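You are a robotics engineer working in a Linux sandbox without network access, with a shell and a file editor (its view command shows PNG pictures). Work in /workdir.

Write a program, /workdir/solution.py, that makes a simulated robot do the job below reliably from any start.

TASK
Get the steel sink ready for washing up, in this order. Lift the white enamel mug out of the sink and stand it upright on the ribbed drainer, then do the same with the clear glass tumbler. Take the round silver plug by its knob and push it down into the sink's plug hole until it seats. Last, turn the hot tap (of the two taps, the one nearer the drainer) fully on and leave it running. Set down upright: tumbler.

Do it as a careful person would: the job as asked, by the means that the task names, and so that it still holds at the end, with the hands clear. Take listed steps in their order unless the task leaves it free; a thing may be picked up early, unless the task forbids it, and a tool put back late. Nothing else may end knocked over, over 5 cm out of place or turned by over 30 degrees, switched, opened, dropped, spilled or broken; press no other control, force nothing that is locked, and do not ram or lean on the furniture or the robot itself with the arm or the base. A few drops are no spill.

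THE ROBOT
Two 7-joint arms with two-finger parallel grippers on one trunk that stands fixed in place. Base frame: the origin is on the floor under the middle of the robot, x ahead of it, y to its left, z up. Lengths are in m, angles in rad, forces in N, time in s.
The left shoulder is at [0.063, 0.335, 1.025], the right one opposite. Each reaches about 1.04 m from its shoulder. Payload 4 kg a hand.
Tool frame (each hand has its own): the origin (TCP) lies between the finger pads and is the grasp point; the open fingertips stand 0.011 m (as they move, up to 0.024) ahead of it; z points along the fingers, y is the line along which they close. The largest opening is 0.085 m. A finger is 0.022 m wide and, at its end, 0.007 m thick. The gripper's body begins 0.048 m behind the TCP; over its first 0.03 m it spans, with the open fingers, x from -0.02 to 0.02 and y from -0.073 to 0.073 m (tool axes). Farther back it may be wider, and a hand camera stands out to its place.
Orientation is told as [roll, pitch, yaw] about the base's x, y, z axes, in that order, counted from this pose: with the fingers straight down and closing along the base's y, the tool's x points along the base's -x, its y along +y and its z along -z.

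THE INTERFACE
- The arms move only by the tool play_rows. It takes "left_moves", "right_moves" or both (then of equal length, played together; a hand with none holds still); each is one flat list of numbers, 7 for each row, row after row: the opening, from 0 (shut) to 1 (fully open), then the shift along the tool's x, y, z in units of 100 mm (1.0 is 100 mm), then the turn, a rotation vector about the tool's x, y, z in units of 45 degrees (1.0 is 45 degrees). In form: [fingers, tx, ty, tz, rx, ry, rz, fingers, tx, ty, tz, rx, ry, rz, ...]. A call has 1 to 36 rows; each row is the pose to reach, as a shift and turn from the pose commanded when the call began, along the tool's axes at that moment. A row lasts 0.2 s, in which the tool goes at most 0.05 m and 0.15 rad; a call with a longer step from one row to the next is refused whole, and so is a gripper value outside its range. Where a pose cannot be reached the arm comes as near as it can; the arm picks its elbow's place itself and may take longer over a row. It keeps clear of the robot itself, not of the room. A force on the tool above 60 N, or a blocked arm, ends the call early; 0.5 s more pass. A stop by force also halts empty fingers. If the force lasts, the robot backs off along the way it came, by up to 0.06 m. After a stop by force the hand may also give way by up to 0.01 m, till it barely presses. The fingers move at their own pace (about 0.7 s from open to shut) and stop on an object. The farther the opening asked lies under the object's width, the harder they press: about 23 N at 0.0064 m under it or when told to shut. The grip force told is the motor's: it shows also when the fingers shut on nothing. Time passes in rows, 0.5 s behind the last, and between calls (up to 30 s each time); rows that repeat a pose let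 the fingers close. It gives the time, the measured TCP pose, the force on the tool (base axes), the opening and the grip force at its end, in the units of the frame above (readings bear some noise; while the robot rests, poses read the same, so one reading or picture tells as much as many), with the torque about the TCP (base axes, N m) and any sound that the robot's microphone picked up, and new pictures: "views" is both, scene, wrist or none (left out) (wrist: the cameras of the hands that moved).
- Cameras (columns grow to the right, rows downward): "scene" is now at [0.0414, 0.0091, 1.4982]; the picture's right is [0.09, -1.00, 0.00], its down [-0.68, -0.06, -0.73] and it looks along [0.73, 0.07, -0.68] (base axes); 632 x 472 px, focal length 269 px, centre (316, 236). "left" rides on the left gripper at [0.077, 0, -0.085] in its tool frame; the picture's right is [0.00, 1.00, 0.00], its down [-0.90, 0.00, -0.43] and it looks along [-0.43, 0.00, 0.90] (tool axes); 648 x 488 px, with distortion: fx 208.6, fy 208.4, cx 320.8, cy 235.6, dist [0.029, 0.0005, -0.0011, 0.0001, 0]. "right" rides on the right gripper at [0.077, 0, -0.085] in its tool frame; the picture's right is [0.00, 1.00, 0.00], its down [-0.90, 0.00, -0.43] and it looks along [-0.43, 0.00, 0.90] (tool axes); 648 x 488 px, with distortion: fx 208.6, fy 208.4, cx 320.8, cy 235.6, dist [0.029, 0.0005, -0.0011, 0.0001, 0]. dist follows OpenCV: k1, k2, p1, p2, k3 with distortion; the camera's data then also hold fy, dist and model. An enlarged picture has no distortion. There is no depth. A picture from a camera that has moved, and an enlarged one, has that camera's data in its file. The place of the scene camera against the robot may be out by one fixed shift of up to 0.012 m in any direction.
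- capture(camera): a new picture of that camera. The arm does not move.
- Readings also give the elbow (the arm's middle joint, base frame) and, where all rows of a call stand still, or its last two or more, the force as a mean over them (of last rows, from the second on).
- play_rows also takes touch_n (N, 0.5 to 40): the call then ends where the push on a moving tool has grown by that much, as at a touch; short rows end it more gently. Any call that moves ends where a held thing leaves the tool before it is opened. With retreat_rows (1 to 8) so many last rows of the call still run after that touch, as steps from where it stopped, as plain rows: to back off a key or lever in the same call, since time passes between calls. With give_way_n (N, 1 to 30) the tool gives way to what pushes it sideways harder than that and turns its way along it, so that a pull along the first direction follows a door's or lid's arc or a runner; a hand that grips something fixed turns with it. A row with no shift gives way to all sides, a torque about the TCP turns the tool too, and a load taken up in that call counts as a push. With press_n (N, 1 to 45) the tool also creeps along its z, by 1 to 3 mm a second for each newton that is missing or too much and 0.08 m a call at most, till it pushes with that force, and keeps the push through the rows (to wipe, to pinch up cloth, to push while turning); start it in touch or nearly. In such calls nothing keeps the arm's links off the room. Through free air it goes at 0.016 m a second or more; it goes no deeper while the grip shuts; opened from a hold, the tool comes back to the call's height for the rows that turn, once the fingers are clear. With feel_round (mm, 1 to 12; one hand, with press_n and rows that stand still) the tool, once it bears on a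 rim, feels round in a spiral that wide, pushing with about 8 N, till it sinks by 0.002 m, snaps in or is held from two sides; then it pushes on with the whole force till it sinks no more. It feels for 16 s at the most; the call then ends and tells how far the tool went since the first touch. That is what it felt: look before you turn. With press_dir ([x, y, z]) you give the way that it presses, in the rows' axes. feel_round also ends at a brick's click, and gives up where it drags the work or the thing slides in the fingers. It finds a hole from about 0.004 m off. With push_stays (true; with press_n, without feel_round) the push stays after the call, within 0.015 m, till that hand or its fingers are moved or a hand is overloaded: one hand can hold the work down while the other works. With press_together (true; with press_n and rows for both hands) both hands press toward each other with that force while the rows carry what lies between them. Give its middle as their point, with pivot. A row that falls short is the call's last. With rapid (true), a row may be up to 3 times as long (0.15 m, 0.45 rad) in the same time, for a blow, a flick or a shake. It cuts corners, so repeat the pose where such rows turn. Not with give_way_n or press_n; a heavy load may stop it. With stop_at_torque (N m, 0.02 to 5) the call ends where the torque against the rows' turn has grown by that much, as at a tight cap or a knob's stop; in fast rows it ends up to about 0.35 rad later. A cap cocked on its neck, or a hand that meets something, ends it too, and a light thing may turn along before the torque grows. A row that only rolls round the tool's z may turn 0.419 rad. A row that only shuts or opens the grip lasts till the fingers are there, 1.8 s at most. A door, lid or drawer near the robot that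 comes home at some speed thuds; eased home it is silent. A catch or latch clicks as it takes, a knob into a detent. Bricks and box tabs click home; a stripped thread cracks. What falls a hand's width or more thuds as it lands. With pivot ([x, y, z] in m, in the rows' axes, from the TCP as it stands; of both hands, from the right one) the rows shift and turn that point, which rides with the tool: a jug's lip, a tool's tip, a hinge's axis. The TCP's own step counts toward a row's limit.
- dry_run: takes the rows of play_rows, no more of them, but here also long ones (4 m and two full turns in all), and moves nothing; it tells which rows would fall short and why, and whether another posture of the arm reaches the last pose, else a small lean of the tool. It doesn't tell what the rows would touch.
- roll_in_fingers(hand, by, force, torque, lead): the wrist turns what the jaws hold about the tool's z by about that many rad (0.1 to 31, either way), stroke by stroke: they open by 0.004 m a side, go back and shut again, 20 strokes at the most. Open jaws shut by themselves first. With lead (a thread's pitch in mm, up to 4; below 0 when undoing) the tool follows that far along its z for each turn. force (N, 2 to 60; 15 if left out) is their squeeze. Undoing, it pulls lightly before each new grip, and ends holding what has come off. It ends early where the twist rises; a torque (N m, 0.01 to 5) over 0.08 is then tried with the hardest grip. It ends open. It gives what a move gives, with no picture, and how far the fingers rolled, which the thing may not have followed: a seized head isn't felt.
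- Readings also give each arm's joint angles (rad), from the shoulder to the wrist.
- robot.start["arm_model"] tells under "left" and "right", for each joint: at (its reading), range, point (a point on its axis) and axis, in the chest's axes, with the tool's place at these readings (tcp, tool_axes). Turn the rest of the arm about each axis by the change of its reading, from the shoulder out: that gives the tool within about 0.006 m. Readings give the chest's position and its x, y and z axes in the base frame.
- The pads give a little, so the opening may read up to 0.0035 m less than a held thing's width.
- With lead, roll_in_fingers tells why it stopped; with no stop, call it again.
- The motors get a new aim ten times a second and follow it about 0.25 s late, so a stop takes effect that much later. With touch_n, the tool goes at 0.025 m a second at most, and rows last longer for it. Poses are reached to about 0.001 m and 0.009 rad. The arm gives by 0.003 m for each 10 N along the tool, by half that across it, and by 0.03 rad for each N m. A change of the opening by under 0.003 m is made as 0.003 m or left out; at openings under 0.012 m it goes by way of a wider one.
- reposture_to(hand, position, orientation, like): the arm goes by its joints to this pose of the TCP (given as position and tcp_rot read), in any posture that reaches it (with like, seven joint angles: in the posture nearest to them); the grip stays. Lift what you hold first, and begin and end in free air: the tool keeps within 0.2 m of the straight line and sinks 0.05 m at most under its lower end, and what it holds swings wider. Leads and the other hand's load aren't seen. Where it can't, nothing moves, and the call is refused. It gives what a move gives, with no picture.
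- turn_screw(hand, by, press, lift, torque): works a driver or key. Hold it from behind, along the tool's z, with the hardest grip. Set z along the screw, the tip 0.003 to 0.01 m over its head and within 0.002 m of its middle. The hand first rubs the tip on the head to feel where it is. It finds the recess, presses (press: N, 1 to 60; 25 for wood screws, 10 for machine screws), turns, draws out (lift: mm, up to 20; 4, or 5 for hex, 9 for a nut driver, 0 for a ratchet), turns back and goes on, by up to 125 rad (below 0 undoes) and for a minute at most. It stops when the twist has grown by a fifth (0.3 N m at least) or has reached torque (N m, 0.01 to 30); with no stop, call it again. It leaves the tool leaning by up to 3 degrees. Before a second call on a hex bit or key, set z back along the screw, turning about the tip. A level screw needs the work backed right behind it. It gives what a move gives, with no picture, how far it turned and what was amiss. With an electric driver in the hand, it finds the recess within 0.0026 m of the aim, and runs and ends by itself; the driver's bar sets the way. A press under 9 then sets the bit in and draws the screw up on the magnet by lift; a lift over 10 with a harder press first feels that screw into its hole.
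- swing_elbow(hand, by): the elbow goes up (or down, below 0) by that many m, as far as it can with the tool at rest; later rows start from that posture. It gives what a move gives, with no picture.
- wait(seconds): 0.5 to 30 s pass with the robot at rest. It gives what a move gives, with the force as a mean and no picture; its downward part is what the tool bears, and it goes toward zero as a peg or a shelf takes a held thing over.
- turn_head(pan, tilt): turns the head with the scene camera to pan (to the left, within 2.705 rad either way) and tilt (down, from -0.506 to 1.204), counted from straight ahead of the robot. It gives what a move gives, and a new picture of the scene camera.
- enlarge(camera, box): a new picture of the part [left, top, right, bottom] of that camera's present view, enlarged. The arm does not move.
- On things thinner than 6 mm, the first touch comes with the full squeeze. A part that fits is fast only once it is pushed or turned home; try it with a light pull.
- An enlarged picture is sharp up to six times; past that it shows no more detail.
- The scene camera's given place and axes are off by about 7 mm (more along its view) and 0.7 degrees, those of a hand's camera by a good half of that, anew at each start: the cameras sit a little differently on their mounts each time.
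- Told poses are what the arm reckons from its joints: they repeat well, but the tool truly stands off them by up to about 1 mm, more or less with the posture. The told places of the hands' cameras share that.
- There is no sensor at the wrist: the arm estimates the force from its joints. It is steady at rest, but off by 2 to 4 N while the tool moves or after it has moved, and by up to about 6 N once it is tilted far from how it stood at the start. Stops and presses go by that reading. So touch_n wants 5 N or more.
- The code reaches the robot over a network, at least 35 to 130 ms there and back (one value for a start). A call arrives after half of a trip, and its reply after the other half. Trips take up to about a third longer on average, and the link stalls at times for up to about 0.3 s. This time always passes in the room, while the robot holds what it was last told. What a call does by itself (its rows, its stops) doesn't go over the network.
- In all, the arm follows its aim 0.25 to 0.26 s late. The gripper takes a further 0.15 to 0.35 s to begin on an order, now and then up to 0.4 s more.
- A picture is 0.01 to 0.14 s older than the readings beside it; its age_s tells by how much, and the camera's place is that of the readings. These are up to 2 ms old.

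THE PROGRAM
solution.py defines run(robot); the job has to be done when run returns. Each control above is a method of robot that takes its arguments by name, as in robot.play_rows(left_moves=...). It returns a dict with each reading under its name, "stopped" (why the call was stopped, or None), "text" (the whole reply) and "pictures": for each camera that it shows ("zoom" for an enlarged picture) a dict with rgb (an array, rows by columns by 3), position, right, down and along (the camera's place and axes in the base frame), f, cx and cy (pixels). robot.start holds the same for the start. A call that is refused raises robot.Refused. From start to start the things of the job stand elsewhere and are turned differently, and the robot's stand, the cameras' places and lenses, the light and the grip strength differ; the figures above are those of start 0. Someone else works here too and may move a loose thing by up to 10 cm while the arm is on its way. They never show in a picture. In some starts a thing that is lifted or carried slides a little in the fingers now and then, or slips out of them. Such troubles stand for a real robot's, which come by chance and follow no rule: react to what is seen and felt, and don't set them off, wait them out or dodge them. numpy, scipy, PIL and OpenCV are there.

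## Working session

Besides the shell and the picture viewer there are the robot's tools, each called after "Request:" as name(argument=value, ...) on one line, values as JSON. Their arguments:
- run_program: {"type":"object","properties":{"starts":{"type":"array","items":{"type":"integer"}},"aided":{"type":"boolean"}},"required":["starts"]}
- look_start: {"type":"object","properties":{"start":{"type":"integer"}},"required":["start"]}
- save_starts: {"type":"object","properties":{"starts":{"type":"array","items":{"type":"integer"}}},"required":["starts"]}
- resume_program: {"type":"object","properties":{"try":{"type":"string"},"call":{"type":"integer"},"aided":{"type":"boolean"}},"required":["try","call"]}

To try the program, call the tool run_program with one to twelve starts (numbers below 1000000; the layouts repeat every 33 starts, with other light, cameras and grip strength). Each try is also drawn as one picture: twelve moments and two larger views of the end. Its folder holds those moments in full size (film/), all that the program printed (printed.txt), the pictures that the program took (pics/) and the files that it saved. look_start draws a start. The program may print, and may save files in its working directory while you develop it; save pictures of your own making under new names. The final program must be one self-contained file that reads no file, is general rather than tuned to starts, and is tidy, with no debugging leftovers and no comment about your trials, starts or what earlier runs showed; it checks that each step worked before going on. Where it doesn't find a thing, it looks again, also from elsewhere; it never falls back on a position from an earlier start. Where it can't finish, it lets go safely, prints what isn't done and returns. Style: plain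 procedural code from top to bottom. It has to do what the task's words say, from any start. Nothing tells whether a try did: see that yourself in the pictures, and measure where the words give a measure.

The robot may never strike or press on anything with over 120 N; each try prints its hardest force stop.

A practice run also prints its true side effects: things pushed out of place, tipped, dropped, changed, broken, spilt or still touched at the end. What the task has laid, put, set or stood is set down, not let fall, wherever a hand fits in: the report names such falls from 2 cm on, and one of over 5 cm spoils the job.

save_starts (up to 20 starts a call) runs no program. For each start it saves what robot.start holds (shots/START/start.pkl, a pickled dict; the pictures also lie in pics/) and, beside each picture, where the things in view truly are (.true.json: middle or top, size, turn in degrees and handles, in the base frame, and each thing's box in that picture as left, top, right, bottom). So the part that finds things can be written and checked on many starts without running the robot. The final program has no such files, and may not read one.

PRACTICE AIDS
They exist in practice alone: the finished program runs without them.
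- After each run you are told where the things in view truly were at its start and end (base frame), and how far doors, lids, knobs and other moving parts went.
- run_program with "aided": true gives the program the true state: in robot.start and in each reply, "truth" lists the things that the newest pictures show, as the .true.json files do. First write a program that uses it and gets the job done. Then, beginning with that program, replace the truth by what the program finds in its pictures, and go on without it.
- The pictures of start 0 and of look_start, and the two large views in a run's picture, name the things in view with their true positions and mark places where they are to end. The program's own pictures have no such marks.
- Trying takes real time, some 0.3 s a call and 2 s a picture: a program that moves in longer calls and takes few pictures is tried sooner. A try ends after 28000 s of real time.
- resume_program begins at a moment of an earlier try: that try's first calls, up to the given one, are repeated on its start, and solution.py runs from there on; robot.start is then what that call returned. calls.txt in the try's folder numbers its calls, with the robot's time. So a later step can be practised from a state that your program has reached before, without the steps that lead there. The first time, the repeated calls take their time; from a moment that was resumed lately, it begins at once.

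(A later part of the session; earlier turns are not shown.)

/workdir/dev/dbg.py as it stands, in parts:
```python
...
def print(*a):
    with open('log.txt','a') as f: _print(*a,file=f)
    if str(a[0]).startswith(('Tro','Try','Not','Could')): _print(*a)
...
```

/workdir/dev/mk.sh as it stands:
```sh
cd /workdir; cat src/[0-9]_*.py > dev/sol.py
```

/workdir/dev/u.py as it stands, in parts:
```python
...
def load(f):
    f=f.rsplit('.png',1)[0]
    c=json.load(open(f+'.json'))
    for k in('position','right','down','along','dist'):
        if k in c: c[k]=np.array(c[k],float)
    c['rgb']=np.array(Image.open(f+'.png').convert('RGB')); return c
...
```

```bash
cd /workdir && cat src/6_task.py
```

```text
# ---------------------------------------------------------------- taking and setting down

def holding(job):
    """Whether the fingers are stopped by something as wide as what they should hold."""
    return job.load.widths[0] < reading(job, "grip_width") < job.load.widths[1]


def close_on(job, pose):
    """Feel the last of the way down to a pose, and shut the fingers there."""
    feel_toward(job, pose, 7, 0.005)
    if reading(job, "position")[2] > pose[2] + 0.005:
        job.missed[job.hand].append(pose)
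        raise RuntimeError("the hand met something on its way down")
    set_fingers(job, 0)


def pinch(job, name, plan):
    """Come down on a thing in steps, checking at each that it is still there, and shut the fingers on it."""
    thing, pose = job.things[name], plan.take
    use_hand(job, plan.hand)
    job.opening[job.hand] = PINCH_OPENING
    travel(job, raised(pose, HOVER), name)
    for next_height in (thing.foot[2] + HEIGHT[name] + 0.036 - pose[2], None):
        picture = hand_picture(job, thing.foot + [0, 0, HEIGHT[name]], 0.075)
        score, foot = locate(picture, name, thing.foot, 0.02)
        if score < 0.45 or level_distance(foot, thing.foot) > 0.008:
            raise RuntimeError(f"the {name} is no longer where it was")
        pose, thing.foot = shifted(pose, foot - thing.foot), foot
        if next_height:
            move(job, raised(pose, next_height), 0.02)
    close_on(job, pose)
    job.load = SimpleNamespace(name=name, foot=plan.held, balls=load_balls(name, thing, pose),
                               widths=(0.009, 0.026) if name == "plug" else (0.0012, 0.026))
    if not holding(job):
        job.load = None
        raise RuntimeError(f"the fingers missed the {name}")


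def load_balls(name, thing, pose):
    """Balls in the tool's frame that cover a thing as it is taken at that pose."""
    middle = thing.foot + [0, 0, HEIGHT[name] / 2]
    balls = [(middle, np.hypot(RADIUS[name], HEIGHT[name] / 2) - 0.005)]
    if thing.handle is not None:
        balls.append((middle + 0.055 * bearing(thing.handle), 0.025))
    return np.array([[*((point - pose[:3]) @ tool_axes(pose)), radius] for point, radius in balls])


def lift(job):
    """Lift the load a little, and make sure that it is still held, a vessel still deep in the fingers."""
    name = job.load.name
    move(job, raised(present_pose(job), 0.04), 0.01)
    if not holding(job):
        raise RuntimeError(f"the {name} slipped out of the fingers")
    if name != "plug":
        foot = load_foot(job)
        picture = hand_picture(job, foot + [0, 0, HEIGHT[name]], 0.07)
        sag = max(np.arange(0, 0.045, 0.004),
                  key=lambda by: circle_scores(picture, name, foot - [0, 0, by], 0.015, 0.001).max())
        if sag > 0.022:
            raise RuntimeError(f"the {name} has slid far down in the fingers")


def load_foot(job):
    pose = present_pose(job)
    return pose[:3] + tool_axes(pose) @ job.load.foot


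def lower_onto(job, pose):
    """Lower the load until it bears on what is under it, which it should at about that pose."""
    last = np.inf
    for _ in range(6):
        touched = feel_toward(job, raised(pose, -0.015), 6, 0.003)
        height = reading(job, "position")[2]
        if not holding(job):
            raise RuntimeError(f"the {job.load.name} slipped out of the fingers")
        if not touched or height < pose[2] + 0.006 or height > last - 0.0015:
            return
        last = height


def let_go(job):
    """Open the fingers and draw the hand straight up off what it has set down."""
    pose = present_pose(job)
    set_fingers(job, job.load.widths[1] + 0.012)
    note_load_left(job)
    feel_toward(job, raised(pose, 0.04), 20, 0.005)
    move(job, raised(pose, HOVER), 0.02)


def note_load_left(job):
    """Note the load as standing under the place where the hand last had it."""
    foot = load_foot(job)
    foot[2] = BOWL_Z if depth_inside(BOWL, to_sink(job.sink, foot)) > 0 else DRAINER_Z
    job.things[job.load.name] = SimpleNamespace(foot=foot, handle=None)
    job.load = None


def set_down(job, pose, push=0):
    """Bring the load down at about that pose, push it down with that force, and let go."""
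    travel(job, raised(pose, 0.04 if job.load.name == "plug" else 0.06))
    lower_onto(job, pose)
    if push and not feel_toward(job, raised(present_pose(job), -0.05), push, 0.002):
        raise RuntimeError(f"the {job.load.name} gave no resistance")
    let_go(job)


def carry(job, name, plan, push=0):
    pinch(job, name, plan)
    lift(job)
    set_down(job, plan.put, push)


def slide_nearer(job, name):
    """Draw a thing that only far-leaning fingers can pinch a little way toward the front of the bowl."""
    foot = job.things[name].foot
    plan = plan_carry(job, name, foot, foot[None], np.zeros(1), STEEPEST_PINCH)
    if plan is None:
        raise RuntimeError(f"no hand can take the {name} from where it is")
    ways = 0.08 * bearing(np.radians(np.arange(0, 360, 15.0)))
    room = np.min([room_around(job, foot + part * ways + [0, 0, 0.07], name) for part in (0.5, 1)], axis=0)
    costs = (end_strain(job, plan.hand, plan.take + np.pad(ways, ((0, 0), (0, 3))), name) - 100 * room
             + 10 * level_distance(to_sink(job.sink, foot + ways), [-0.1, 0.05]))
    if np.isinf(costs.min()):
        raise RuntimeError(f"there is no room to draw the {name} nearer")
    pinch(job, name, plan)
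    feel_toward(job, shifted(present_pose(job), ways[np.argmin(costs)] + [0, 0, 0.002]), 12, 0.005)
    let_go(job)


def turn_plug_over(job, spot, rise):
    """Take a plug that has fallen on its knob across its disc, and set it down to settle the right way up."""
    job.things.pop("plug", None)
    spots = np.vstack([free_spots(job, "plug", (-0.09, 0.0, 0.09), (-0.1, 0.1), BOWL_Z)[0],
                       free_spots(job, "plug", (-0.15, -0.05, 0.05), (0.42, 0.52, 0.62, 0.72), DRAINER_Z)[0]])
    plan = plan_turn_over(job, spot, rise, spots)
    if plan is None:
        raise RuntimeError("no hand can take the upturned plug from where it lies")
    use_hand(job, plan.hand)
    job.opening[job.hand] = FULL_OPENING
    travel(job, raised(plan.take, 0.07))
    close_on(job, plan.take)
    job.load = SimpleNamespace(name="plug", foot=plan.held, balls=[[*plan.held, 0.034]], widths=(0.015, 0.073))
    lift(job)
    set_down(job, plan.put)


def free_spots(job, name, xs, ys, z):
    """Those spots of a grid on the sink that leave room to the other things, and a cost for being near them."""
    spots = from_sink(job.sink, grid(xs, ys, [z]))
    gaps = np.ones(len(spots))
    for other, thing in job.things.items():
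        if other != name:
            gaps = np.minimum(gaps, np.linalg.norm(spots - thing.foot, axis=1))
    return spots[gaps > 0.135], 6 * np.maximum(0.19 - gaps[gaps > 0.135], 0)


def bring(job, name, spots, costs, steepest, push=0):
    """Carry a thing to one of the spots and return True; or, where no one arm does that well,
    only to a place from which the rest is easier, and return False."""
    foot = job.things[name].foot
    direct = plan_carry(job, name, foot, spots, costs, steepest)
    if direct is None or direct.cost > 1.3:
        stops = np.vstack([free_spots(job, name, (-0.13, -0.05), (-0.13, -0.04, 0.06, 0.15), BOWL_Z)[0],
                           free_spots(job, name, (-0.19, -0.1), (0.39, 0.47), DRAINER_Z)[0]])
        onward = [plan_carry(job, name, stop, spots, costs, steepest) for stop in stops]
        staged = plan_carry(job, name, foot, stops, np.array([plan.cost if plan else np.inf for plan in onward]),
                            STEEPEST_PINCH if name == "plug" else STEEPEST_LIFT)
        if staged and (direct is None or staged.cost < direct.cost):
            carry(job, name, staged)
            return False
    if direct is None:
        slide_nearer(job, name)
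        return False
    carry(job, name, direct, push)
    return True


def back_off(job):
    """After a mishap: get the hand clear, and set down whatever it still holds."""
    if job.hand is None:
        return
    if job.load and not holding(job):
        note_load_left(job)
    if job.load is None:
        set_fingers(job, max(job.opening[job.hand], PINCH_OPENING))
    pose = present_pose(job)
    if clearance(job, job.hand, pose[None], hand_balls(PINCH_OPENING), job.load and job.load.name)[0] < 0.02:
        feel_toward(job, raised(pose, 0.06), 20, 0.005)
    if job.load:
        spots = np.vstack([free_spots(job, job.load.name, (-0.13, -0.03), (-0.14, 0.0, 0.14), BOWL_Z)[0],
                           free_spots(job, job.load.name, (-0.18, -0.08), (0.4, 0.5, 0.6), DRAINER_Z)[0]])
        spot_of, yaws = grid(range(len(spots)), pose[3] + np.radians(np.arange(0, 360, 20))).T
        puts = make_poses(job.hand, spots[spot_of.astype(int)], yaws, pose[4], job.load.foot)
        costs = (end_strain(job, job.hand, puts, job.load.name) + level_distance(puts, pose)
                 + 0.3 * np.abs(puts[:, 3] - pose[3]))
        set_down(job, puts[np.argmin(costs)])


# ---------------------------------------------------------------- the steps of the job

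def stand_on_drainer(job, name):
    """One go at a vessel. Returns whether it is then seen standing on the drainer."""
    find(job, name)
    if not on_drainer(job, name, 0.05):
        spots, costs = free_spots(job, name, np.arange(-0.17, 0.12, 0.04), np.arange(0.41, 0.74, 0.04), DRAINER_Z)
        costs += 2 * np.maximum(0.13 - depth_inside(DRAINER, to_sink(job.sink, spots)), 0)
        if name == "mug":
            # The corner that both arms reach is kept for the tumbler.
            costs += 3 * np.maximum(0.17 - level_distance(to_sink(job.sink, spots), [-0.17, 0.41]), 0)
        bring(job, name, spots, costs, STEEPEST_LIFT)
        find(job, name)
    return on_drainer(job, name, 0.05)


def measure(job, name, near):
    """The middle of the plug or of its hole as seen from close by, where the camera is truest."""
    score, middle = locate(look_from(job, near + [0, 0, 0.145], near, 0.055), name, near, 0.012)
    if score < 0.6:
        raise RuntimeError(f"the {name} does not show from close by")
    return middle


def find_plug_hole(job):
    near = from_sink(job.sink, [0, 0, BOWL_Z])
    for offset in ([0, 0, 0.25], [-0.06, 0.05, 0.28], [-0.06, -0.05, 0.33]):
        score, hole = locate(look_from(job, near + offset, near, 0.08), "plug hole", near, 0.04)
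        if score > 0.7:
            return measure(job, "plug hole", hole)
    raise RuntimeError("the plug hole is not to be seen")


def seat_plug(job):
    """One go at the plug. Returns whether it was pushed down and is then seen in the middle of the hole."""
    if job.hole is None:
        job.hole = find_plug_hole(job)
    if not seek(job, "plug"):
        turn_plug_over(job, *find_upturned_plug(job))
        return False
    if not knob_is_up(job):
        turn_plug_over(job, job.things["plug"].foot, job.sink[2])
        return False
    if not bring(job, "plug", job.hole[None], np.zeros(1), STEEPEST_PUSH, push=40):
        return False
    find(job, "plug")
    return np.linalg.norm(measure(job, "plug", job.things["plug"].foot) - job.hole) < 0.004


def look_at_tap(job, facing):
    """Look at the hot tap from the front: the middle of its spokes and their bearing."""
    near = from_sink(job.sink, [TAP_X, TAP_Y, SPOKE_Z])
    for offset in ([-0.09, 0, 0.04], [-0.13, 0, 0.07], [-0.12, 0.03, 0.09]):
        travel(job, np.append(near + turn_z(job.sink[2]) @ offset, facing))
        picture = hand_picture(job, near, 0.06)
        hub = find_cap(picture, near, 0.05)
        if hub is not None:
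            hub[2] = SPOKE_Z
            return hub, spoke_bearing(picture, hub)
    raise RuntimeError("the hot tap is not to be seen")


def open_hot_tap(job):
    """One go at the tap: the shut fingertips push its front spoke anticlockwise up to the stop.
    Returns whether the stop was felt and the head is seen to have made its quarter turn."""
    facing = np.array([job.sink[2], 1.15, 0])
    at_tap = np.append(from_sink(job.sink, [TAP_X, TAP_Y, SPOKE_Z]), facing)
    use_hand(job, min(SIDE, key=lambda hand: posture(hand, at_tap[None])[2][0]))
    job.opening[job.hand] = 0
    hub, spokes = look_at_tap(job, facing)
    if job.tap_shut is None:
        job.tap_shut = job.sink[2] + np.pi + wrap(4 * (spokes - job.sink[2])) / 4
    ahead, left = bearing(job.sink[2]), bearing(job.sink[2] + np.pi / 2)

    def turned():
        return (spokes - job.tap_shut + 0.04) % (np.pi / 2) - 0.04

    def behind_spoke(angle, gap):
        spoke = job.tap_shut + angle
        corner = hub + (0.025 + 0.007 * angle) * bearing(spoke) - gap * bearing(spoke + np.pi / 2)
        return np.append(corner + 0.007 * left - 0.024 * tool_axes(at_tap)[:, 2], facing)

    for force in (15, 25, 40):
        entry = behind_spoke(turned(), 0.011)
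        move(job, shifted(entry, -0.04 * ahead), 0.02)
        feel_toward(job, entry, 8)
        play(job, [entry] + [behind_spoke(angle, 0.004) for angle in np.arange(turned(), 1.4, 0.06)])
        at_stop = feel_toward(job, shifted(present_pose(job), 0.03 * ahead), force, 0.002)
        move(job, shifted(present_pose(job), -0.06 * ahead), 0.015)
        hub, spokes = look_at_tap(job, facing)
        if at_stop and turned() > 1.44:
            return True
    return False


def look_round(job):
    """Find the sink and the things on it."""
    if job.sink is None:
        clear_the_view(job)
        find_sink(job)
    survey(job, DRAINER, ["plug"])
    survey(job, BOWL, ["mug", "tumbler"])
    return True


def attempt(job, step, *arguments):
    """Run a step once. A mishap is told and counts as a failure."""
    try:
        return step(job, *arguments)
    except (RuntimeError, job.robot.Refused) as trouble:
        print(f"Trouble: {trouble}.")
        return False


def keep_trying(job, step, *arguments):
    """Repeat a step until it is seen to have worked, backing off after each go that has not."""
    for _ in range(10):
        if job.load is None and attempt(job, step, *arguments):
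            return True
        attempt(job, back_off)
    return False


def put_down_where_it_is(job):
    """Lower a load for which there is no way onto whatever is under it, and let go."""
    for _ in range(4):
        if feel_toward(job, raised(present_pose(job), -0.14), 6):
            break
    let_go(job)


def withdraw(job):
    put_hand_away(job)
    return True


def run(robot):
    job = SimpleNamespace(robot=robot, readings=robot.start, hand=None, load=None,
                          opening=dict.fromkeys(SIDE, FULL_OPENING), missed={hand: [] for hand in SIDE},
                          mounts={hand: camera_mount(robot.start, hand) for hand in SIDE}, camera_shifts={},
                          sink=None, hole=None, tap_shut=None, things={})
    steps = [("find the sink", look_round),
             ("stand the mug on the drainer", stand_on_drainer, "mug"),
             ("stand the tumbler on the drainer", stand_on_drainer, "tumbler"),
             ("seat the plug", seat_plug),
             ("turn the hot tap fully on", open_hot_tap)]
    for number, (title, *step) in enumerate(steps):
        if not keep_trying(job, *step):
            print("Not done:", "; ".join(left[0] for left in steps[number:]))
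            break
        print("Done:", title)
    if job.load:
        attempt(job, put_down_where_it_is)
    keep_trying(job, withdraw)
```

```bash
cd /workdir && cat src/2_vis.py; cat dev/dbg.py; cat dev/build.sh; ls runs | tail -15
```

```text
# ---------------------------------------------------------------- reading pictures

def project(picture, points):
    """Pixel columns and rows of base-frame points in a picture without distortion."""
    offset = np.asarray(points, float) - picture["position"]
    depth = np.maximum(offset @ picture["along"], 1e-4)
    return (picture["cx"] + picture["f"] * (offset @ picture["right"]) / depth,
            picture["cy"] + picture["f"] * (offset @ picture["down"]) / depth)


def pixel_at_height(picture, column, row, z):
    ray = (picture["along"] + picture["right"] * (column - picture["cx"]) / picture["f"]
           + picture["down"] * (row - picture["cy"]) / picture["f"])
    return picture["position"] + ray * (z - picture["position"][2]) / ray[2]


def brightness(picture, blur=0.7):
    """Log brightness, in which an edge counts the same in shade as in glare."""
    grey = picture["rgb"].astype(np.float32).mean(axis=2)
    return np.log(cv2.GaussianBlur(grey, (0, 0), blur) + 25.0)


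def sample(image, picture, points):
    columns, rows = project(picture, points)
    return map_coordinates(image, [rows, columns], order=1, mode="nearest")


def colours(picture, points):
    """Log red, green and blue at base-frame points."""
    image = np.log(cv2.GaussianBlur(picture["rgb"].astype(np.float32), (0, 0), 0.7) + 15.0)
    return np.stack([sample(image[..., k], picture, points) for k in range(3)], axis=-1)


def top_view(image, picture, middle, half, cell):
    """The image as seen straight from above on the level plane through middle (rows: x, columns: y)."""
    ticks = np.arange(-round(half / cell), round(half / cell) + 1) * cell
    x, y = np.meshgrid(middle[0] + ticks, middle[1] + ticks, indexing="ij")
    columns, rows = project(picture, np.dstack([x, y, np.full_like(x, middle[2])]))
    pixels_per_cell = cell * picture["f"] / np.linalg.norm(middle - picture["position"])
    if pixels_per_cell > 1.5:
        image = cv2.GaussianBlur(image, (0, 0), 0.45 * pixels_per_cell)
    return cv2.remap(image, columns.astype(np.float32), rows.astype(np.float32), cv2.INTER_LINEAR,
                     borderMode=cv2.BORDER_CONSTANT, borderValue=float("nan"))


def edge_field(view, faint):
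    """Edge directions as (cos, sin) of the doubled angle; faint edges count nearly like strong ones."""
    along_x, along_y = (np.nan_to_num(g) for g in np.gradient(view))
    xx, yy, xy = (cv2.GaussianBlur(a, (0, 0), 0.9) for a in (along_x ** 2, along_y ** 2, along_x * along_y))
    strength = xx + yy + faint ** 2
    return np.dstack([(xx - yy) / strength, 2 * xy / strength]).astype(np.float32)


def outline_scores(field, points, normals, cell):
    """For each cell of an edge field: how well the outline fits when laid there (1 at best)."""
    reach = int(np.abs(points[:, :2]).max() / cell) + 2
    kernel = np.zeros((2 * reach + 1, 2 * reach + 1, 2), np.float32)
    spots = points[:, :2] / cell + reach
    doubled = np.stack([np.cos(2 * normals), np.sin(2 * normals)], axis=1) / len(points)
    for corner in grid((0, 1), (0, 1)):
        cells = (np.floor(spots) + corner).astype(int)
        share = np.prod(1 - np.abs(spots - cells), axis=1)
        np.add.at(kernel, (cells[:, 0], cells[:, 1]), doubled * share[:, None])
    return sum(cv2.filter2D(field[..., k], -1, kernel[..., k], borderType=cv2.BORDER_CONSTANT) for k in (0, 1))


def peak(scores, middle, cell):
    """The best score of a map that is centred on middle, and its place."""
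    best = np.array(np.unravel_index(np.argmax(scores), scores.shape))
    return scores.max(), middle + np.append((best - len(scores) // 2) * cell, 0.0)


def sink_outline():
    """Points on the edges of the sink's top and on the drainer's ribs, with their normals."""
    points, normals = [], []
    for x0, x1, y0, y1 in (BOWL, DRAINER, WORKTOP):
        for edge, normal in ((grid((x0, x1), np.arange(y0 + 0.04, y1 - 0.04, 0.003), [0]), 0.0),
                             (grid(np.arange(x0 + 0.04, x1 - 0.04, 0.003), (y0, y1), [0]), np.pi / 2)):
            points.append(edge)
            normals.append(np.full(len(edge), normal))
    ribs = grid(np.linspace(-0.222, 0.172, 10), np.arange(0.34, 0.80, 0.015), [0])
    return np.vstack(points + [ribs]), np.concatenate(normals + [np.zeros(len(ribs))])


def match_sink(picture, middle, half, cell, yaws):
    """The best fit of the sink's outline in a picture: its score and the sink's (x, y, yaw)."""
    field = edge_field(top_view(brightness(picture, 0.5), picture, middle, half, cell), 0.02)
    points, normals = sink_outline()
    centre = points.mean(axis=0)
    fits = []
    for yaw in yaws:
        score, place = peak(outline_scores(field, (points - centre) @ turn_z(yaw).T, normals + yaw, cell),
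                            middle, cell)
        fits.append((score, np.append((place - turn_z(yaw) @ centre)[:2], yaw)))
    return max(fits, key=lambda fit: fit[0])


def circle_scores(picture, name, middle, half, cell):
    """For each spot within half of middle: how well the thing's circles show if its foot stands there."""
    image = brightness(picture)
    angles = np.linspace(0, 2 * np.pi, 360, endpoint=False)
    total = 0.0
    for radius, height, weight in CIRCLES[name]:
        border = int(radius / cell) + 3
        view = top_view(image, picture, middle + [0, 0, height], (round(half / cell) + border) * cell, cell)
        scores = outline_scores(edge_field(view, 0.02), radius * bearing(angles), angles, cell)
        total = total + weight * scores[border:-border, border:-border]
    return total


def edge_agreement(field, points, normals, cell):
    """How well an edge field's edges at points (from its middle) lie across the given normals."""
    spots = [points[..., k] / cell + len(field) // 2 for k in (0, 1)]
    cos, sin = (map_coordinates(field[..., k], spots, order=1) for k in (0, 1))
    return cos * np.cos(2 * normals) + sin * np.sin(2 * normals)


def bar_scores(picture, middle, radii, half_width, angles):
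    """For each angle: how well the two sides of a level bar show that points away from middle."""
    cell = 0.0005
    field = edge_field(top_view(brightness(picture), picture, middle, radii[1] + 0.01, cell), 0.015)
    sides = grid(np.linspace(*radii, 12), (-half_width, half_width))
    angles = angles[:, None]
    points = sides[:, :1] * bearing(angles) + sides[:, 1:] * bearing(angles + np.pi / 2)
    return edge_agreement(field, points, angles + np.pi / 2, cell).mean(axis=1)


def handle_bearing(picture, foot):
    """The bearing on which a short bar of the mug's own colour shows beside a mug that stands at foot."""
    angles, cell = np.radians(np.arange(0, 360, 2.0)), 0.0005
    middle, outward, across = foot + [0, 0, 0.064], bearing(angles[:, None]), bearing(angles[:, None] + np.pi / 2)
    sides = bar_scores(picture, middle, (0.05, 0.069), 0.007, angles)
    runs_on = np.maximum(bar_scores(picture, middle, (0.082, 0.1), 0.007, angles), 0)
    field = edge_field(top_view(brightness(picture), picture, foot + [0, 0, 0.045], 0.09, cell), 0.015)
    end = edge_agreement(field, 0.0765 * outward + np.linspace(-0.005, 0.005, 5)[:, None] * across,
                         angles[:, None], cell).mean(axis=1)
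    patch = grid(np.linspace(0.05, 0.066, 6), (-0.004, 0, 0.004))
    enamel = np.median(colours(picture, foot + [0, 0, 0.078] + 0.0385 * bearing(angles)), axis=0)
    off = colours(picture, middle + patch[:, :1] * outward + patch[:, 1:] * across) - enamel
    off_shade = off.mean(axis=2, keepdims=True)
    unlike = (0.3 * np.abs(off_shade) + 15 * np.abs(off - off_shade)).mean(axis=(1, 2))
    return angles[np.argmax(sides + 0.5 * end - 0.5 * runs_on - unlike)]


def fit_upturned_plug(pictures, near, half):
    """Where within half of near the dark underside of a plug that lies tipped on its knob shows best:
    its contrast to the steel around (0.5 at most), the spot under it, and the bearing of its raised edge."""
    rim = Rotation.from_euler("y", -UPTURNED_SLOPE).apply(RADIUS["plug"] * bearing(np.radians(np.arange(0, 360, 15.0))))
    for span, step, turn, band in ((half, 0.005, 30, 0.2), (0.006, 0.001, 5, 0.07)):
        ticks = np.arange(-span, span + step / 2, step)
        spots, rises = near + grid(ticks, ticks, [0]), np.radians(np.arange(0, 360, turn))
        middles = spots[:, None, None] + [0, 0, UPTURNED_HEIGHT]
        rims = np.array([rim @ turn_z(rise).T for rise in rises])
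        contrast = 0.0
        for picture in pictures:
            around, *inside = (sample(brightness(picture), picture, middles + size * rims)
                               for size in (1 + band, 1 - band, 0.65, 0.4))
            contrast += np.minimum(around - np.max(inside, axis=0), 0.5).mean(axis=2) / len(pictures)
        best_spot, best_rise = np.unravel_index(np.argmax(contrast), contrast.shape)
        near = spots[best_spot]
    return contrast.max(), near, rises[best_rise]


def is_look_alike(picture, name, foot):
    """Whether the circles at foot are not those of the named thing standing upright: the open plug hole
    has a strainer, a tipped plug shows dark, and the mug has a blue rim that the tumbler has not."""
    if name == "plug":
        return (circle_scores(picture, "strainer", foot, 0.015, 0.0008).max() > 0.75
                or fit_upturned_plug([picture], foot, 0.015)[0] > 0.3)
    rings = np.arange(0.032, 0.053, 0.001)[:, None, None] * bearing(np.radians(np.arange(0, 360, 2.0)))
    red, _, blue = np.moveaxis(colours(picture, foot + [0, 0, HEIGHT["mug"]] + rings), -1, 0)
    blueness = np.median(blue - red, axis=1)
    blue_rim = blueness[8:16].max() > max(blueness[:3].mean(), blueness[-2:].mean()) + 0.035
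    return blue_rim != (name == "mug")


def find_cap(picture, near, within):
    """The middle of the hot tap's red cap if it shows that close to near, else None."""
    rgb = cv2.GaussianBlur(picture["rgb"].astype(np.float32), (0, 0), 0.8) + 15
    redness = rgb[..., 0] / rgb[..., 1:].max(axis=2)
    mask = (redness > max(1.3, np.sqrt(redness.max()))).astype(np.uint8)
    _, _, stats, middles = cv2.connectedComponentsWithStats(mask)
    for blob in 1 + np.argsort(-stats[1:, cv2.CC_STAT_AREA]):
        place = pixel_at_height(picture, *middles[blob], CAP_Z)
        if stats[blob, cv2.CC_STAT_AREA] > 15 and level_distance(place, near) < within:
            return place
    return None


def spoke_bearing(picture, hub):
    """The bearing, within a quarter turn, of the four spokes of a tap head."""
    angles = np.radians(np.arange(0, 360, 0.5))
    scores = bar_scores(picture, hub, (0.017, 0.03), 0.0045, angles).reshape(4, -1).mean(axis=0)
    return angles[np.argmax(scores)]


def camera_shift(picture, tcp, axes, opening):
    """How far the hand camera truly sits off its given place (tool axes), from where the open fingertips show."""
    slope_down, slope_right = np.gradient(cv2.GaussianBlur(brightness(picture, 0.5), (0, 0), 1.8))
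    points, normals = [], []
    for side in (-1, 1):
        for ends in ([[0.007, 0, 0.011], [-0.007, 0, 0.011]],
                     [[-0.011, 0, 0.006], [-0.011, 0, -0.020]],
                     [[0.0103, 0.006, 0.0093], [0.0103, 0.001, 0.0093]]):
            edge = np.linspace(*((np.array(ends) + [0, opening / 2, 0]) * [1, side, 1]), 10)
            columns, rows = project(picture, tcp + edge @ axes.T)
            outward = side * np.array([rows[0] - rows[-1], columns[-1] - columns[0]])
            points.append(edge)
            normals += [outward / np.linalg.norm(outward)] * len(edge)
    points, normals = np.vstack(points), np.array(normals)
    shift = np.zeros(3)
    for span, count in ((0.013, 41), (0.0012, 13)):
        shifts = shift + grid(*[np.linspace(-span, span, count)] * 3)
        places = tcp + (points - shifts[:, None]) @ axes.T
        slope = (sample(slope_right, picture, places) * normals[:, 0]
                 + sample(slope_down, picture, places) * normals[:, 1])
        contrast = (np.sign(slope) * np.sqrt(np.abs(slope))).mean(axis=1)
        shift = shifts[np.argmax(contrast)]
    return contrast.max(), shift



# ======== debug
import pickle, traceback
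np.set_printoptions(precision=4,suppress=True,linewidth=200)
_L=[]; _T={}; _J=[None]; _print=print
def print(*a):
    with open('log.txt','a') as f: _print(*a,file=f)
    if str(a[0]).startswith(('Tro','Try','Not','Could')): _print(*a)
def _fmt(v):
    if isinstance(v,SimpleNamespace): return 'job' if hasattr(v,'robot') else '{'+' '.join(f'{k}={_fmt(x)}' for k,x in vars(v).items() if k!='balls')+'}'
    if isinstance(v,dict): return 'pic#%s'%v.get('n')
    if isinstance(v,np.ndarray): return str(v) if v.size<9 else f'arr{v.shape}'
    if isinstance(v,(float,np.floating)): return '%.4g'%v
    if isinstance(v,(tuple,list)): return '('+', '.join(_fmt(x) for x in v[:4])+')'
    return str(v)
def _wrap(n,extra=None):
    f=globals()[n]
    def g(*a,**k):
        if a and hasattr(a[0],'robot'): _J[0]=a[0]
        r=f(*a,**k)
        if n=='plan_carry' and a[2] is not a[0].things[a[1]].foot: return r
        print('  %.0f'%_J[0].readings['clock'] if _J[0] else '',n,' '.join(_fmt(x) for x in a if not hasattr(x,'robot')),'->',_fmt(r),extra(a,r) if extra else '')
        return r
    globals()[n]=g
_N={'mug':'enamel mug','plug hole':'catering sink plug hole'}
def _true(name):
    t=_T.get(_N.get(name,name))
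    if not t: return None,None
    if 'top' in t: return np.array(t['top']),t
    c=np.array(t['centre'],float); c[2]-=HEIGHT[name]/2
    if name=='mug': c-=0.016*bearing(np.radians(t['yaw']))
    return c,t
def _loc(a,r):
    c,t=_true(a[1]); return '' if c is None else 'ERR %s tilt %s yaw %s'%(np.round(1000*(r[1]-c),1),t.get('tilt'),t.get('yaw'))
def _st(a,r):
    j=a[0]; return 'at %s F %s w %s el %s'%(present_pose(j),reading(j,'ft_force'),reading(j,'grip_width'),str(reading(j,'elbow')[2])+' q '+str(reading(j,'joint angles')[4:].round(1)))
class _R:
    def __init__(s,r): s.r=r; s.start=r.start; s.Refused=r.Refused; s.n=0
    def __getattr__(s,n):
        def f(**k):
            r=getattr(s.r,n)(**k); s.n+=1
            if r.get('truth') and r.get('pictures'): _T.update({t['name']:t for t in r['truth']})
            odd=[l for l in r['text'].split('\n') if l and not l.startswith(('left','right','chest','head','clock'))]
            odd=[o for o in odd if 'as much as was asked' not in o and 'so far' not in o]
            if n=='swing_elbow': h=k['hand']; j=_J[0]; print('  swing',s.n,'%.1f'%(r['clock']-j.readings['clock']),h,'by %.3f'%k['by'],'got %.3f'%(r[h+'_elbow'][2]-j.readings[h+'_elbow'][2]),'tcp moved %.4f'%np.linalg.norm(np.subtract(r[h+'_position'],j.readings[h+'_position'])),present_pose(j),'el %.2f'%r[h+'_elbow'][2],np.round(r[h+'_joint angles'][4:],1),'load' if j.load else '')
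            if n=='reposture_to': print('  reposture',s.n,r[k['hand']+'_joint angles'])
            if odd and n!='enlarge': print('  ! call',s.n,[o[:300] for o in odd])
            if n=='play_rows' and traceback.extract_stack()[-3].name=='open_hot_tap': h=_J[0].hand; print('  arc',r[h+'_position'],r[h+'_ft_force'])
            if n=='play_rows' and _J[0].load: h=_J[0].hand; print('    carry',s.n,'%.0f'%r['clock'],r[h+'_position'],r[h+'_grip_width'],r[h+'_finger_force'])
            if n=='enlarge':
                p=r['pictures']['zoom']; p['n']=s.n; j=_J[0]
                _L.append({**p,'rgb':cv2.imencode('.png',p['rgb'])[1],'truth':dict(_T),'cam':k['camera'],'pose':present_pose(j) if j and j.hand else None,'shift':j.camera_shifts.get(j.hand) if j else None,'load':dict(vars(j.load)) if j and j.load else None,'sink':j.sink if j else None,'by':[x.name for x in traceback.extract_stack() if x.name not in('g','f')][-4:]})
            return r
        return f
_wrap('locate',_loc)
_ctv=clear_the_view
def clear_the_view(job): _J[0]=job; _ctv(job)
for _n in ('plan_turn_over','fit_upturned_plug','plan_carry','camera_shift','match_sink','is_look_alike','knob_is_up'): _wrap(_n)
_wrap('inspect',lambda a,r:_fmt(a[0].things.get(a[1])))
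_wrap('look_at_tap',lambda a,r:str({k:v for k,v in _T.get('hot tap head',{}).items() if k in('centre','now')}))
for _n in ('feel_toward','set_fingers'): _wrap(_n,_st)
_run=run
def run(robot):
    try: _run(_R(robot))
    finally: pickle.dump(_L,open('log.pkl','wb'))
cd /workdir; sh dev/mk.sh; cp dev/sol.py solution.py; if [ "$1" = dbg ]; then cat dev/dbg.py >> solution.py; fi; python3 -c "import solution"
029_start19
029_start31
029_start6
030_start200
030_start201
030_start202
030_start203
030_start204
030_start205
030_start206
030_start207
030_start208
030_start209
030_start210
030_start229
```

```bash
cd /workdir && for d in runs/030_*; do echo $d $(grep -c leant $d/log.txt) swing=$(grep -c swing $d/log.txt) repost=$(grep -c reposture $d/log.txt); done; grep -nE "swing|reposture|Trouble" runs/030_start229/log.txt | cut -c1-260 | head -50
```

```text
runs/030_start200 0 swing=2 repost=0
runs/030_start201 0 swing=0 repost=0
runs/030_start202 0 swing=1 repost=0
runs/030_start203 0 swing=0 repost=0
runs/030_start204 0 swing=0 repost=0
runs/030_start205 0 swing=1 repost=0
runs/030_start206 0 swing=1 repost=0
runs/030_start207 0 swing=2 repost=0
runs/030_start208 0 swing=1 repost=0
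runs/030_start209 0 swing=0 repost=0
runs/030_start210 0 swing=3 repost=0
runs/030_start229 0 swing=18 repost=1
1:  swing 5 1.9 right by 0.019 got 0.013 tcp moved 0.0002 [ 0.4202 -0.4208  1.1997 -1.7666 -0.002   0.    ] el 1.44 [ 0.2  1.8 -1.7] 
3:  swing 13 2.0 right by 0.025 got 0.019 tcp moved 0.0004 [ 0.7951 -0.1197  1.0599  0.2826  0.798   0.001 ] el 1.36 [ 0.3  0.5 -0.2] 
77:  swing 102 5.2 right by 0.035 got 0.032 tcp moved 0.0005 [ 0.6374 -0.4083  0.8498  0.3486  0.679   0.002 ] el 1.36 [-1.5  0.3  2.2] load
85:  reposture 111 [-1.822, -0.222, -1.351, 1.611, -0.398, 0.899, 0.286]
86:  swing 113 2.4 right by 0.044 got 0.039 tcp moved 0.0004 [ 0.5605 -0.3933  1.0702 -0.4346  0.466  -0.002 ] el 1.44 [-0.   0.8 -0.3] 
87:  swing 115 1.6 right by 0.019 got 0.015 tcp moved 0.0013 [ 0.5719 -0.3682  0.9384 -0.6086  0.232  -0.002 ] el 1.40 [-0.   0.8 -0.5] 
88:  swing 117 1.3 right by 0.023 got 0.011 tcp moved 0.0011 [ 0.5831 -0.3405  0.808  -0.7816  0.002  -0.002 ] el 1.32 [-0.4  0.9 -0.4] 
96:  swing 122 1.1 right by 0.028 got 0.004 tcp moved 0.0007 [ 0.6379 -0.3935  0.7516 -0.1766 -0.006   0.    ] el 1.24 [-0.6  1.   0.3] 
98:  swing 125 1.4 right by 0.047 got 0.021 tcp moved 0.0013 [ 0.6381 -0.3924  0.6797 -0.1706  0.002   0.004 ] el 1.20 [-0.6  0.8  0.4] 
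103:  swing 130 1.5 right by 0.052 got 0.030 tcp moved 0.0006 [ 0.6379 -0.395   0.6903 -0.1726 -0.004  -0.005 ] el 1.21 [-0.6  0.9  0.4] load
105:  swing 132 1.0 right by 0.098 got 0.000 tcp moved 0.0002 [ 0.5684 -0.5339  0.6923 -0.3506 -0.      0.    ] el 1.15 [-1.1  1.1  0.8] load
113:  swing 138 1.2 right by 0.114 got 0.024 tcp moved 0.0001 [ 0.5683 -0.5351  0.7477 -0.3506 -0.      0.    ] el 1.20 [-1.   1.1  0.8] 
114:  swing 140 1.7 right by 0.108 got 0.069 tcp moved 0.0005 [ 0.5131 -0.4806  0.8089 -0.7856  0.003   0.    ] el 1.31 [-0.7  0.9  0.2] 
120:  swing 144 0.9 right by 0.053 got 0.000 tcp moved 0.0001 [ 0.5126 -0.4776  0.6768 -0.7836 -0.     -0.002 ] el 1.22 [-1.   0.8  0.4] 
123:  swing 147 2.5 right by 0.058 got 0.044 tcp moved 0.0004 [ 0.5212 -0.4878  0.8176 -0.7816  0.382   0.002 ] el 1.36 [-0.5  0.2 -0.1] 
124:  swing 149 4.8 right by 0.034 got 0.029 tcp moved 0.0006 [ 0.5301 -0.4973  0.9595 -0.7856  0.765   0.005 ] el 1.42 [ 1.4  0.3 -2. ] 
125:  swing 152 1.2 right by 0.019 got 0.004 tcp moved 0.0004 [ 0.7512 -0.5922  1.1154 -0.7816  1.152  -0.005 ] el 1.37 [ 1.2  0.3 -1.7] 
127:  swing 155 1.5 right by 0.024 got 0.010 tcp moved 0.0010 [ 0.7665 -0.5802  1.085  -0.7766  1.145  -0.009 ] el 1.36 [ 1.3  0.3 -1.8] 
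131:  swing 160 2.8 right by 0.047 got 0.031 tcp moved 0.0003 [ 0.7365 -0.6115  1.0853 -0.7886  1.154   0.009 ] el 1.37 [ 1.6  0.3 -2.1] 
```

```bash
cd /workdir && python3 -c "
import pickle,numpy as np
s=pickle.load(open('shots/0/start.pkl','rb'))
np.set_printoptions(precision=3,suppress=True)
for h in ('left','right'):
    m=s['arm_model'][h]
    for k,v in m.items(): print(h,k,np.array(v))
"; sed -n 70,135p runs/030_start229/log.txt | cut -c1-250; ls dev
```

```text
left at [ 0.504  0.066 -0.031  1.163  0.002  1.914  2.608]
left range [[-3.054  3.054]
 [-2.199  2.199]
 [-3.054  3.054]
 [ 0.035  2.531]
 [-3.054  3.054]
 [-2.042  2.042]
 [-3.054  3.054]]
left point [[ 0.06   0.33  -0.128]
 [ 0.063  0.335  0.   ]
 [ 0.078  0.334  0.21 ]
 [ 0.087  0.321  0.42 ]
 [ 0.253  0.216  0.49 ]
 [ 0.338  0.165  0.525]
 [ 0.338  0.165  0.358]]
left axis [[ 0.     0.    -1.   ]
 [ 0.483  0.876  0.   ]
 [ 0.058 -0.032  0.998]
 [ 0.509  0.86  -0.002]
 [ 0.811 -0.479  0.335]
 [ 0.509  0.861  0.   ]
 [-0.001  0.001 -1.   ]]
left slides [False False False False False False False]
left tcp [0.338 0.165 0.216]
left tool_axes [[-1.     0.     0.001]
 [ 0.     1.     0.001]
 [-0.001  0.001 -1.   ]]
right at [ 0.517  0.03   0.001  1.288 -0.002  1.825  2.621]
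right range [[-3.054  3.054]
 [-2.199  2.199]
 [-3.054  3.054]
 [ 0.035  2.531]
 [-3.054  3.054]
 [-2.042  2.042]
 [-3.054  3.054]]
right point [[ 0.06  -0.33  -0.128]
 [ 0.063 -0.335  0.   ]
 [ 0.071 -0.337  0.21 ]
 [ 0.074 -0.328  0.421]
 [ 0.246 -0.223  0.473]
 [ 0.335 -0.173  0.499]
 [ 0.335 -0.172  0.332]]
right axis [[ 0.     0.     1.   ]
 [-0.494  0.869  0.   ]
 [-0.026 -0.015 -1.   ]
 [-0.493  0.87   0.   ]
 [-0.842 -0.478 -0.251]
 [-0.494  0.87   0.002]
 [ 0.001 -0.001  1.   ]]
right slides [False False False False False False False]
right tcp [ 0.335 -0.172  0.19 ]
right tool_axes [[-1.     0.004  0.001]
 [ 0.004  1.     0.001]
 [-0.001  0.001 -1.   ]]
  167 locate pic#95 plug [ 0.8745 -0.0542  0.895 ] 0.02 -> (0.9029, [ 0.8752 -0.0542  0.895 ]) 
  169 feel_toward [ 0.8679 -0.0542  0.9304 -0.      0.675   0.    ] 7 0.005 -> False at [ 0.8678 -0.0551  0.9293 -0.0036  0.673  -0.005 ] F [-2.3  1.9  0.6] w 0.0444 el 1.2319 q [ 0.4  0.8 -0.6]
  171 set_fingers 0 -> None at [ 0.8675 -0.0552  0.9302 -0.0036  0.673  -0.005 ] F [-2.2  2.1  0.5] w 0.0204 el 1.2329 q [ 0.4  0.8 -0.6]
    carry 98 173 [0.8679, -0.0548, 0.9706] 0.0204 37.5
    carry 99 175 [0.8675, -0.0549, 1.0294] 0.0204 38.0
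    carry 100 178 [0.7792, -0.2669, 1.1004] 0.0204 37.9
    carry 101 181 [0.6374, -0.4083, 0.8498] 0.0204 37.6
  swing 102 5.2 right by 0.035 got 0.032 tcp moved 0.0005 [ 0.6374 -0.4083  0.8498  0.3486  0.679   0.002 ] el 1.36 [-1.5  0.3  2.2] load
    carry 103 189 [0.6303, -0.3971, 0.692] 0.0204 37.4
    carry 104 193 [0.6311, -0.397, 0.6519] 0.0204 38.5
  193 feel_toward [ 0.6305 -0.3967  0.6374  0.3491  0.675   0.    ] 6 0.003 -> True at [ 0.6311 -0.397   0.6519  0.3526  0.67   -0.007 ] F [-0.2  0.   2. ] w 0.0204 el 1.1999 q [-2.3  0.8  2.8]
    carry 105 194 [0.6311, -0.397, 0.6518] 0.038 0.0
  194 set_fingers 0.038 -> None at [ 0.6311 -0.397   0.6518  0.3526  0.672  -0.005 ] F [-0.3  0.3  1.6] w 0.038 el 1.1999 q [-2.3  0.8  2.8]
  197 feel_toward [ 0.6311 -0.397   0.6919  0.3526  0.67   -0.007 ] 20 0.005 -> False at [ 0.6305 -0.3973  0.6917  0.3526  0.67   -0.007 ] F [-0.2  1.8  0.5] w 0.038 el 1.238 q [-2.2  0.7  2.7]
  200 set_fingers 0.044 -> None at [ 0.6314 -0.3967  0.7522  0.3546  0.67   -0.007 ] F [-0.2  0.2 -0.1] w 0.0436 el 1.292 q [-2.1  0.6  2.6]
  reposture 111 [-1.822, -0.222, -1.351, 1.611, -0.398, 0.899, 0.286]
  swing 113 2.4 right by 0.044 got 0.039 tcp moved 0.0004 [ 0.5605 -0.3933  1.0702 -0.4346  0.466  -0.002 ] el 1.44 [-0.   0.8 -0.3] 
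  swing 115 1.6 right by 0.019 got 0.015 tcp moved 0.0013 [ 0.5719 -0.3682  0.9384 -0.6086  0.232  -0.002 ] el 1.40 [-0.   0.8 -0.5] 
  swing 117 1.3 right by 0.023 got 0.011 tcp moved 0.0011 [ 0.5831 -0.3405  0.808  -0.7816  0.002  -0.002 ] el 1.32 [-0.4  0.9 -0.4] 
  226 set_fingers 0.085 -> None at [ 0.583  -0.341   0.809  -0.7816  0.004  -0.002 ] F [-1.2  1.2  0.9] w 0.0848 el 1.3189 q [-0.4  0.9 -0.4]
  226 locate pic#119 plug [ 0.6379 -0.3947  0.617 ] 0.03 -> (1.075, [ 0.6384 -0.393   0.617 ]) 
  226 fit_upturned_plug (pic#119) [ 0.6384 -0.393   0.617 ] 0.015 -> (0.09983, [ 0.6494 -0.397   0.617 ], 2.443) 
  226 is_look_alike pic#119 plug [ 0.6384 -0.393   0.617 ] -> False 
  226 inspect plug [ 0.6379 -0.3947  0.617 ] -> True {foot=[ 0.6384 -0.393   0.617 ] handle=None}
  226 knob_is_up  -> True 
  226 plan_carry plug [ 0.6384 -0.393   0.617 ] [[ 0.5682 -0.5341  0.617 ]] [0.] 0.3 -> {cost=0.01127 hand=right held=[-0.     0.     0.035] take=[ 0.6384 -0.393   0.652  -0.1745  0.      0.    ] put=[ 0.5682 -0.5341  0.652  -0.3491  0.      0.    ] 
  swing 122 1.1 right by 0.028 got 0.004 tcp moved 0.0007 [ 0.6379 -0.3935  0.7516 -0.1766 -0.006   0.    ] el 1.24 [-0.6  1.   0.3] 
  230 locate pic#123 plug [ 0.6384 -0.393   0.617 ] 0.02 -> (1.131, [ 0.6379 -0.3937  0.617 ]) 
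  swing 125 1.4 right by 0.047 got 0.021 tcp moved 0.0013 [ 0.6381 -0.3924  0.6797 -0.1706  0.002   0.004 ] el 1.20 [-0.6  0.8  0.4] 
  234 locate pic#126 plug [ 0.6379 -0.3937  0.617 ] 0.02 -> (1.035, [ 0.6389 -0.3944  0.617 ]) 
  236 feel_toward [ 0.6389 -0.3944  0.652  -0.1745  0.      0.    ] 7 0.005 -> False at [ 0.639  -0.394   0.6515 -0.1726 -0.004  -0.005 ] F [-1.3  2.4  1. ] w 0.0448 el 1.162 q [-0.8  0.9  0.5]
  238 set_fingers 0 -> None at [ 0.6384 -0.3949  0.6518 -0.1726 -0.002  -0.005 ] F [-1.2  2.9  1.1] w 0.0208 el 1.162 q [-0.8  0.9  0.5]
    carry 129 240 [0.6379, -0.395, 0.6903] 0.0208 37.9
  swing 130 1.5 right by 0.052 got 0.030 tcp moved 0.0006 [ 0.6379 -0.395   0.6903 -0.1726 -0.004  -0.005 ] el 1.21 [-0.6  0.9  0.4] load
    carry 131 244 [0.5684, -0.5339, 0.6923] 0.0208 37.7
  swing 132 1.0 right by 0.098 got 0.000 tcp moved 0.0002 [ 0.5684 -0.5339  0.6923 -0.3506 -0.      0.    ] el 1.15 [-1.1  1.1  0.8] load
    carry 133 249 [0.5683, -0.5345, 0.6515] 0.0208 37.8
  249 feel_toward [ 0.5682 -0.5341  0.637  -0.3491  0.      0.    ] 6 0.003 -> True at [ 0.5683 -0.5345  0.6515 -0.3506 -0.      0.    ] F [-1.1  0.4  2. ] w 0.0208 el 1.1201 q [-1.2  1.1  0.8]
    carry 134 253 [0.5687, -0.5346, 0.6477] 0.0204 37.7
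  253 feel_toward [ 0.5683 -0.5345  0.6015 -0.3506  0.      0.    ] 40 0.002 -> True at [ 0.5687 -0.5346  0.6477 -0.3506 -0.      0.    ] F [-3.   1.7  5. ] w 0.0204 el 1.1119 q [-1.2  1.1  0.9]
    carry 135 255 [0.5687, -0.5346, 0.6476] 0.038 0.0
  255 set_fingers 0.038 -> None at [ 0.5687 -0.5346  0.6476 -0.3506 -0.      0.    ] F [-1.4  0.8  2.1] w 0.038 el 1.1119 q [-1.2  1.1  0.9]
  257 feel_toward [ 0.5687 -0.5346  0.6877 -0.3506  0.      0.    ] 20 0.005 -> False at [ 0.5683 -0.5338  0.6871 -0.3506 -0.      0.    ] F [-0.1  0.7  0.5] w 0.038 el 1.138 q [-1.2  1.1  0.8]
  swing 138 1.2 right by 0.114 got 0.024 tcp moved 0.0001 [ 0.5683 -0.5351  0.7477 -0.3506 -0.      0.    ] el 1.20 [-1.   1.1  0.8] 
  swing 140 1.7 right by 0.108 got 0.069 tcp moved 0.0005 [ 0.5131 -0.4806  0.8089 -0.7856  0.003   0.    ] el 1.31 [-0.7  0.9  0.2] 
  265 set_fingers 0.085 -> None at [ 0.5135 -0.4808  0.8088 -0.7836  0.003   0.    ] F [-0.6  1.1  0.2] w 0.0852 el 1.314 q [-0.7  0.9  0.2]
  265 locate pic#142 plug [ 0.5687 -0.5346  0.617 ] 0.03 -> (1.003, [ 0.568  -0.5322  0.617 ]) 
  265 fit_upturned_plug (pic#142) [ 0.568  -0.5322  0.617 ] 0.015 -> (0.08893, [ 0.582  -0.5492  0.617 ], 2.269) 
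  265 is_look_alike pic#142 plug [ 0.568  -0.5322  0.617 ] -> False 
  265 inspect plug [ 0.5687 -0.5346  0.617 ] -> True {foot=[ 0.568  -0.5322  0.617 ] handle=None}
  swing 144 0.9 right by 0.053 got 0.000 tcp moved 0.0001 [ 0.5126 -0.4776  0.6768 -0.7836 -0.     -0.002 ] el 1.22 [-1.   0.8  0.4] 
  268 locate pic#145 plug [ 0.568  -0.5322  0.617 ] 0.012 -> (0.996, [ 0.5673 -0.5329  0.617 ]) 
Done: seat the plug
  swing 147 2.5 right by 0.058 got 0.044 tcp moved 0.0004 [ 0.5212 -0.4878  0.8176 -0.7816  0.382   0.002 ] el 1.36 [-0.5  0.2 -0.1] 
  swing 149 4.8 right by 0.034 got 0.029 tcp moved 0.0006 [ 0.5301 -0.4973  0.9595 -0.7856  0.765   0.005 ] el 1.42 [ 1.4  0.3 -2. ] 
  swing 152 1.2 right by 0.019 got 0.004 tcp moved 0.0004 [ 0.7512 -0.5922  1.1154 -0.7816  1.152  -0.005 ] el 1.37 [ 1.2  0.3 -1.7] 
  285 look_at_tap [-0.7836  1.15    0.    ] -> ([ 0.8159 -0.6547  1.076 ], 0.7941) {}
  swing 155 1.5 right by 0.024 got 0.010 tcp moved 0.0010 [ 0.7665 -0.5802  1.085  -0.7766  1.145  -0.009 ] el 1.36 [ 1.3  0.3 -1.8] 
  291 feel_toward [ 0.7952 -0.609   1.0858 -0.7836  1.15    0.    ] 8 -> False at [ 0.7954 -0.6093  1.0858 -0.7806  1.15   -0.004 ] F [-3.5  1.3 -0.2] w 0.0 el 1.3339 q [ 0.9  0.2 -1.5]
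  arc [0.7756, -0.6411, 1.0882] [-7.2, 12.2, 2.0]
  299 feel_toward [ 0.7969 -0.6623  1.0882 -0.7816  1.15    0.014 ] 15 0.002 -> True at [ 0.7789 -0.652   1.0886 -0.7866  1.146   0.009 ] F [-3.9  4.2  1.9] w 0.0 el 1.3349 q [ 0.7  0.1 -1.3]
  swing 160 2.8 right by 0.047 got 0.031 tcp moved 0.0003 [ 0.7365 -0.6115  1.0853 -0.7886  1.154   0.009 ] el 1.37 [ 1.6  0.3 -2.1] 
  305 look_at_tap [-0.7836  1.15    0.    ] -> ([ 0.8159 -0.6546  1.076 ], 0.7069) {}
Done: turn the hot tap fully on
base.py
build.sh
cov.py
dbg.py
ed.py
exp1.py
exp2.py
exp3.py
exp4.py
exp5.py
grip.py
lg.py
lst.py
mk.sh
mont.py
sc.py
shifts.pkl
slides.py
sol.py
src_before_flip
src_before_robust
t1.py
t10.py
t11.py
t12.py
t13.py
t14.py
t15.py
t2.py
t3.py
t4.py
t5.py
t6.py
t7.py
t8.py
t9.py
tilt.sh
u.py
```

```bash
cd /workdir && grep -hE "reposture" runs/029_*/log.txt runs/028_*/log.txt 2>/dev/null| cut -c1-220 | head -40; cat dev/exp4.py
```

```text
  reposture 198 [0.105, 0.077, 0.384, 1.29, -0.023, 1.686, 0.023]
  reposture 378 [0.087, 0.07, 0.377, 1.302, -0.033, 1.674, 0.03]

def open_hot_tap(job):
    rng=np.random.default_rng(int(abs(job.hole[0])*1e7)%100000)
    for k in range(3):
        find(job,'plug'); foot=job.things['plug'].foot; loc=0
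        yaws=np.radians(np.arange(0,360,10.)); best=None
        for hand in SIDE:
            held=foot_in_tool('plug',0,0.9); takes=make_poses(hand,foot,yaws,0.9,held); c=end_strain(job,hand,takes,'plug')
            if best is None or c.min()<best.cost: best=SimpleNamespace(cost=c.min(),hand=hand,held=held,take=takes[np.argmin(c)])
        try:
            pinch(job,'plug',best); lift(job)
            for _ in range(500):
                loc=[rng.uniform(-.2,.05),rng.uniform(-.05,.24),rng.uniform(.72,.95)] if k<2 else [rng.uniform(-.17,.05),rng.uniform(.38,.65),.98]
                g=make_poses(job.hand,from_sink(job.sink,loc),rng.uniform(-3,3,1),-.75,np.zeros(3))
                if strain(job,job.hand,g,hand_balls(.085),'plug',.03)[0]<9: break
            travel(job,g[0]); set_fingers(job,.085); note_load_left(job); job.robot.wait(seconds=2)
        except RuntimeError as e: print('Try: setup',e); attempt(job,back_off)
        t0=job.readings['clock']; r=keep_trying(job,seat_plug); print('Try: drop',k,np.round(loc,2),r,round(job.readings['clock']-t0))
        if not r: break
    return True
```

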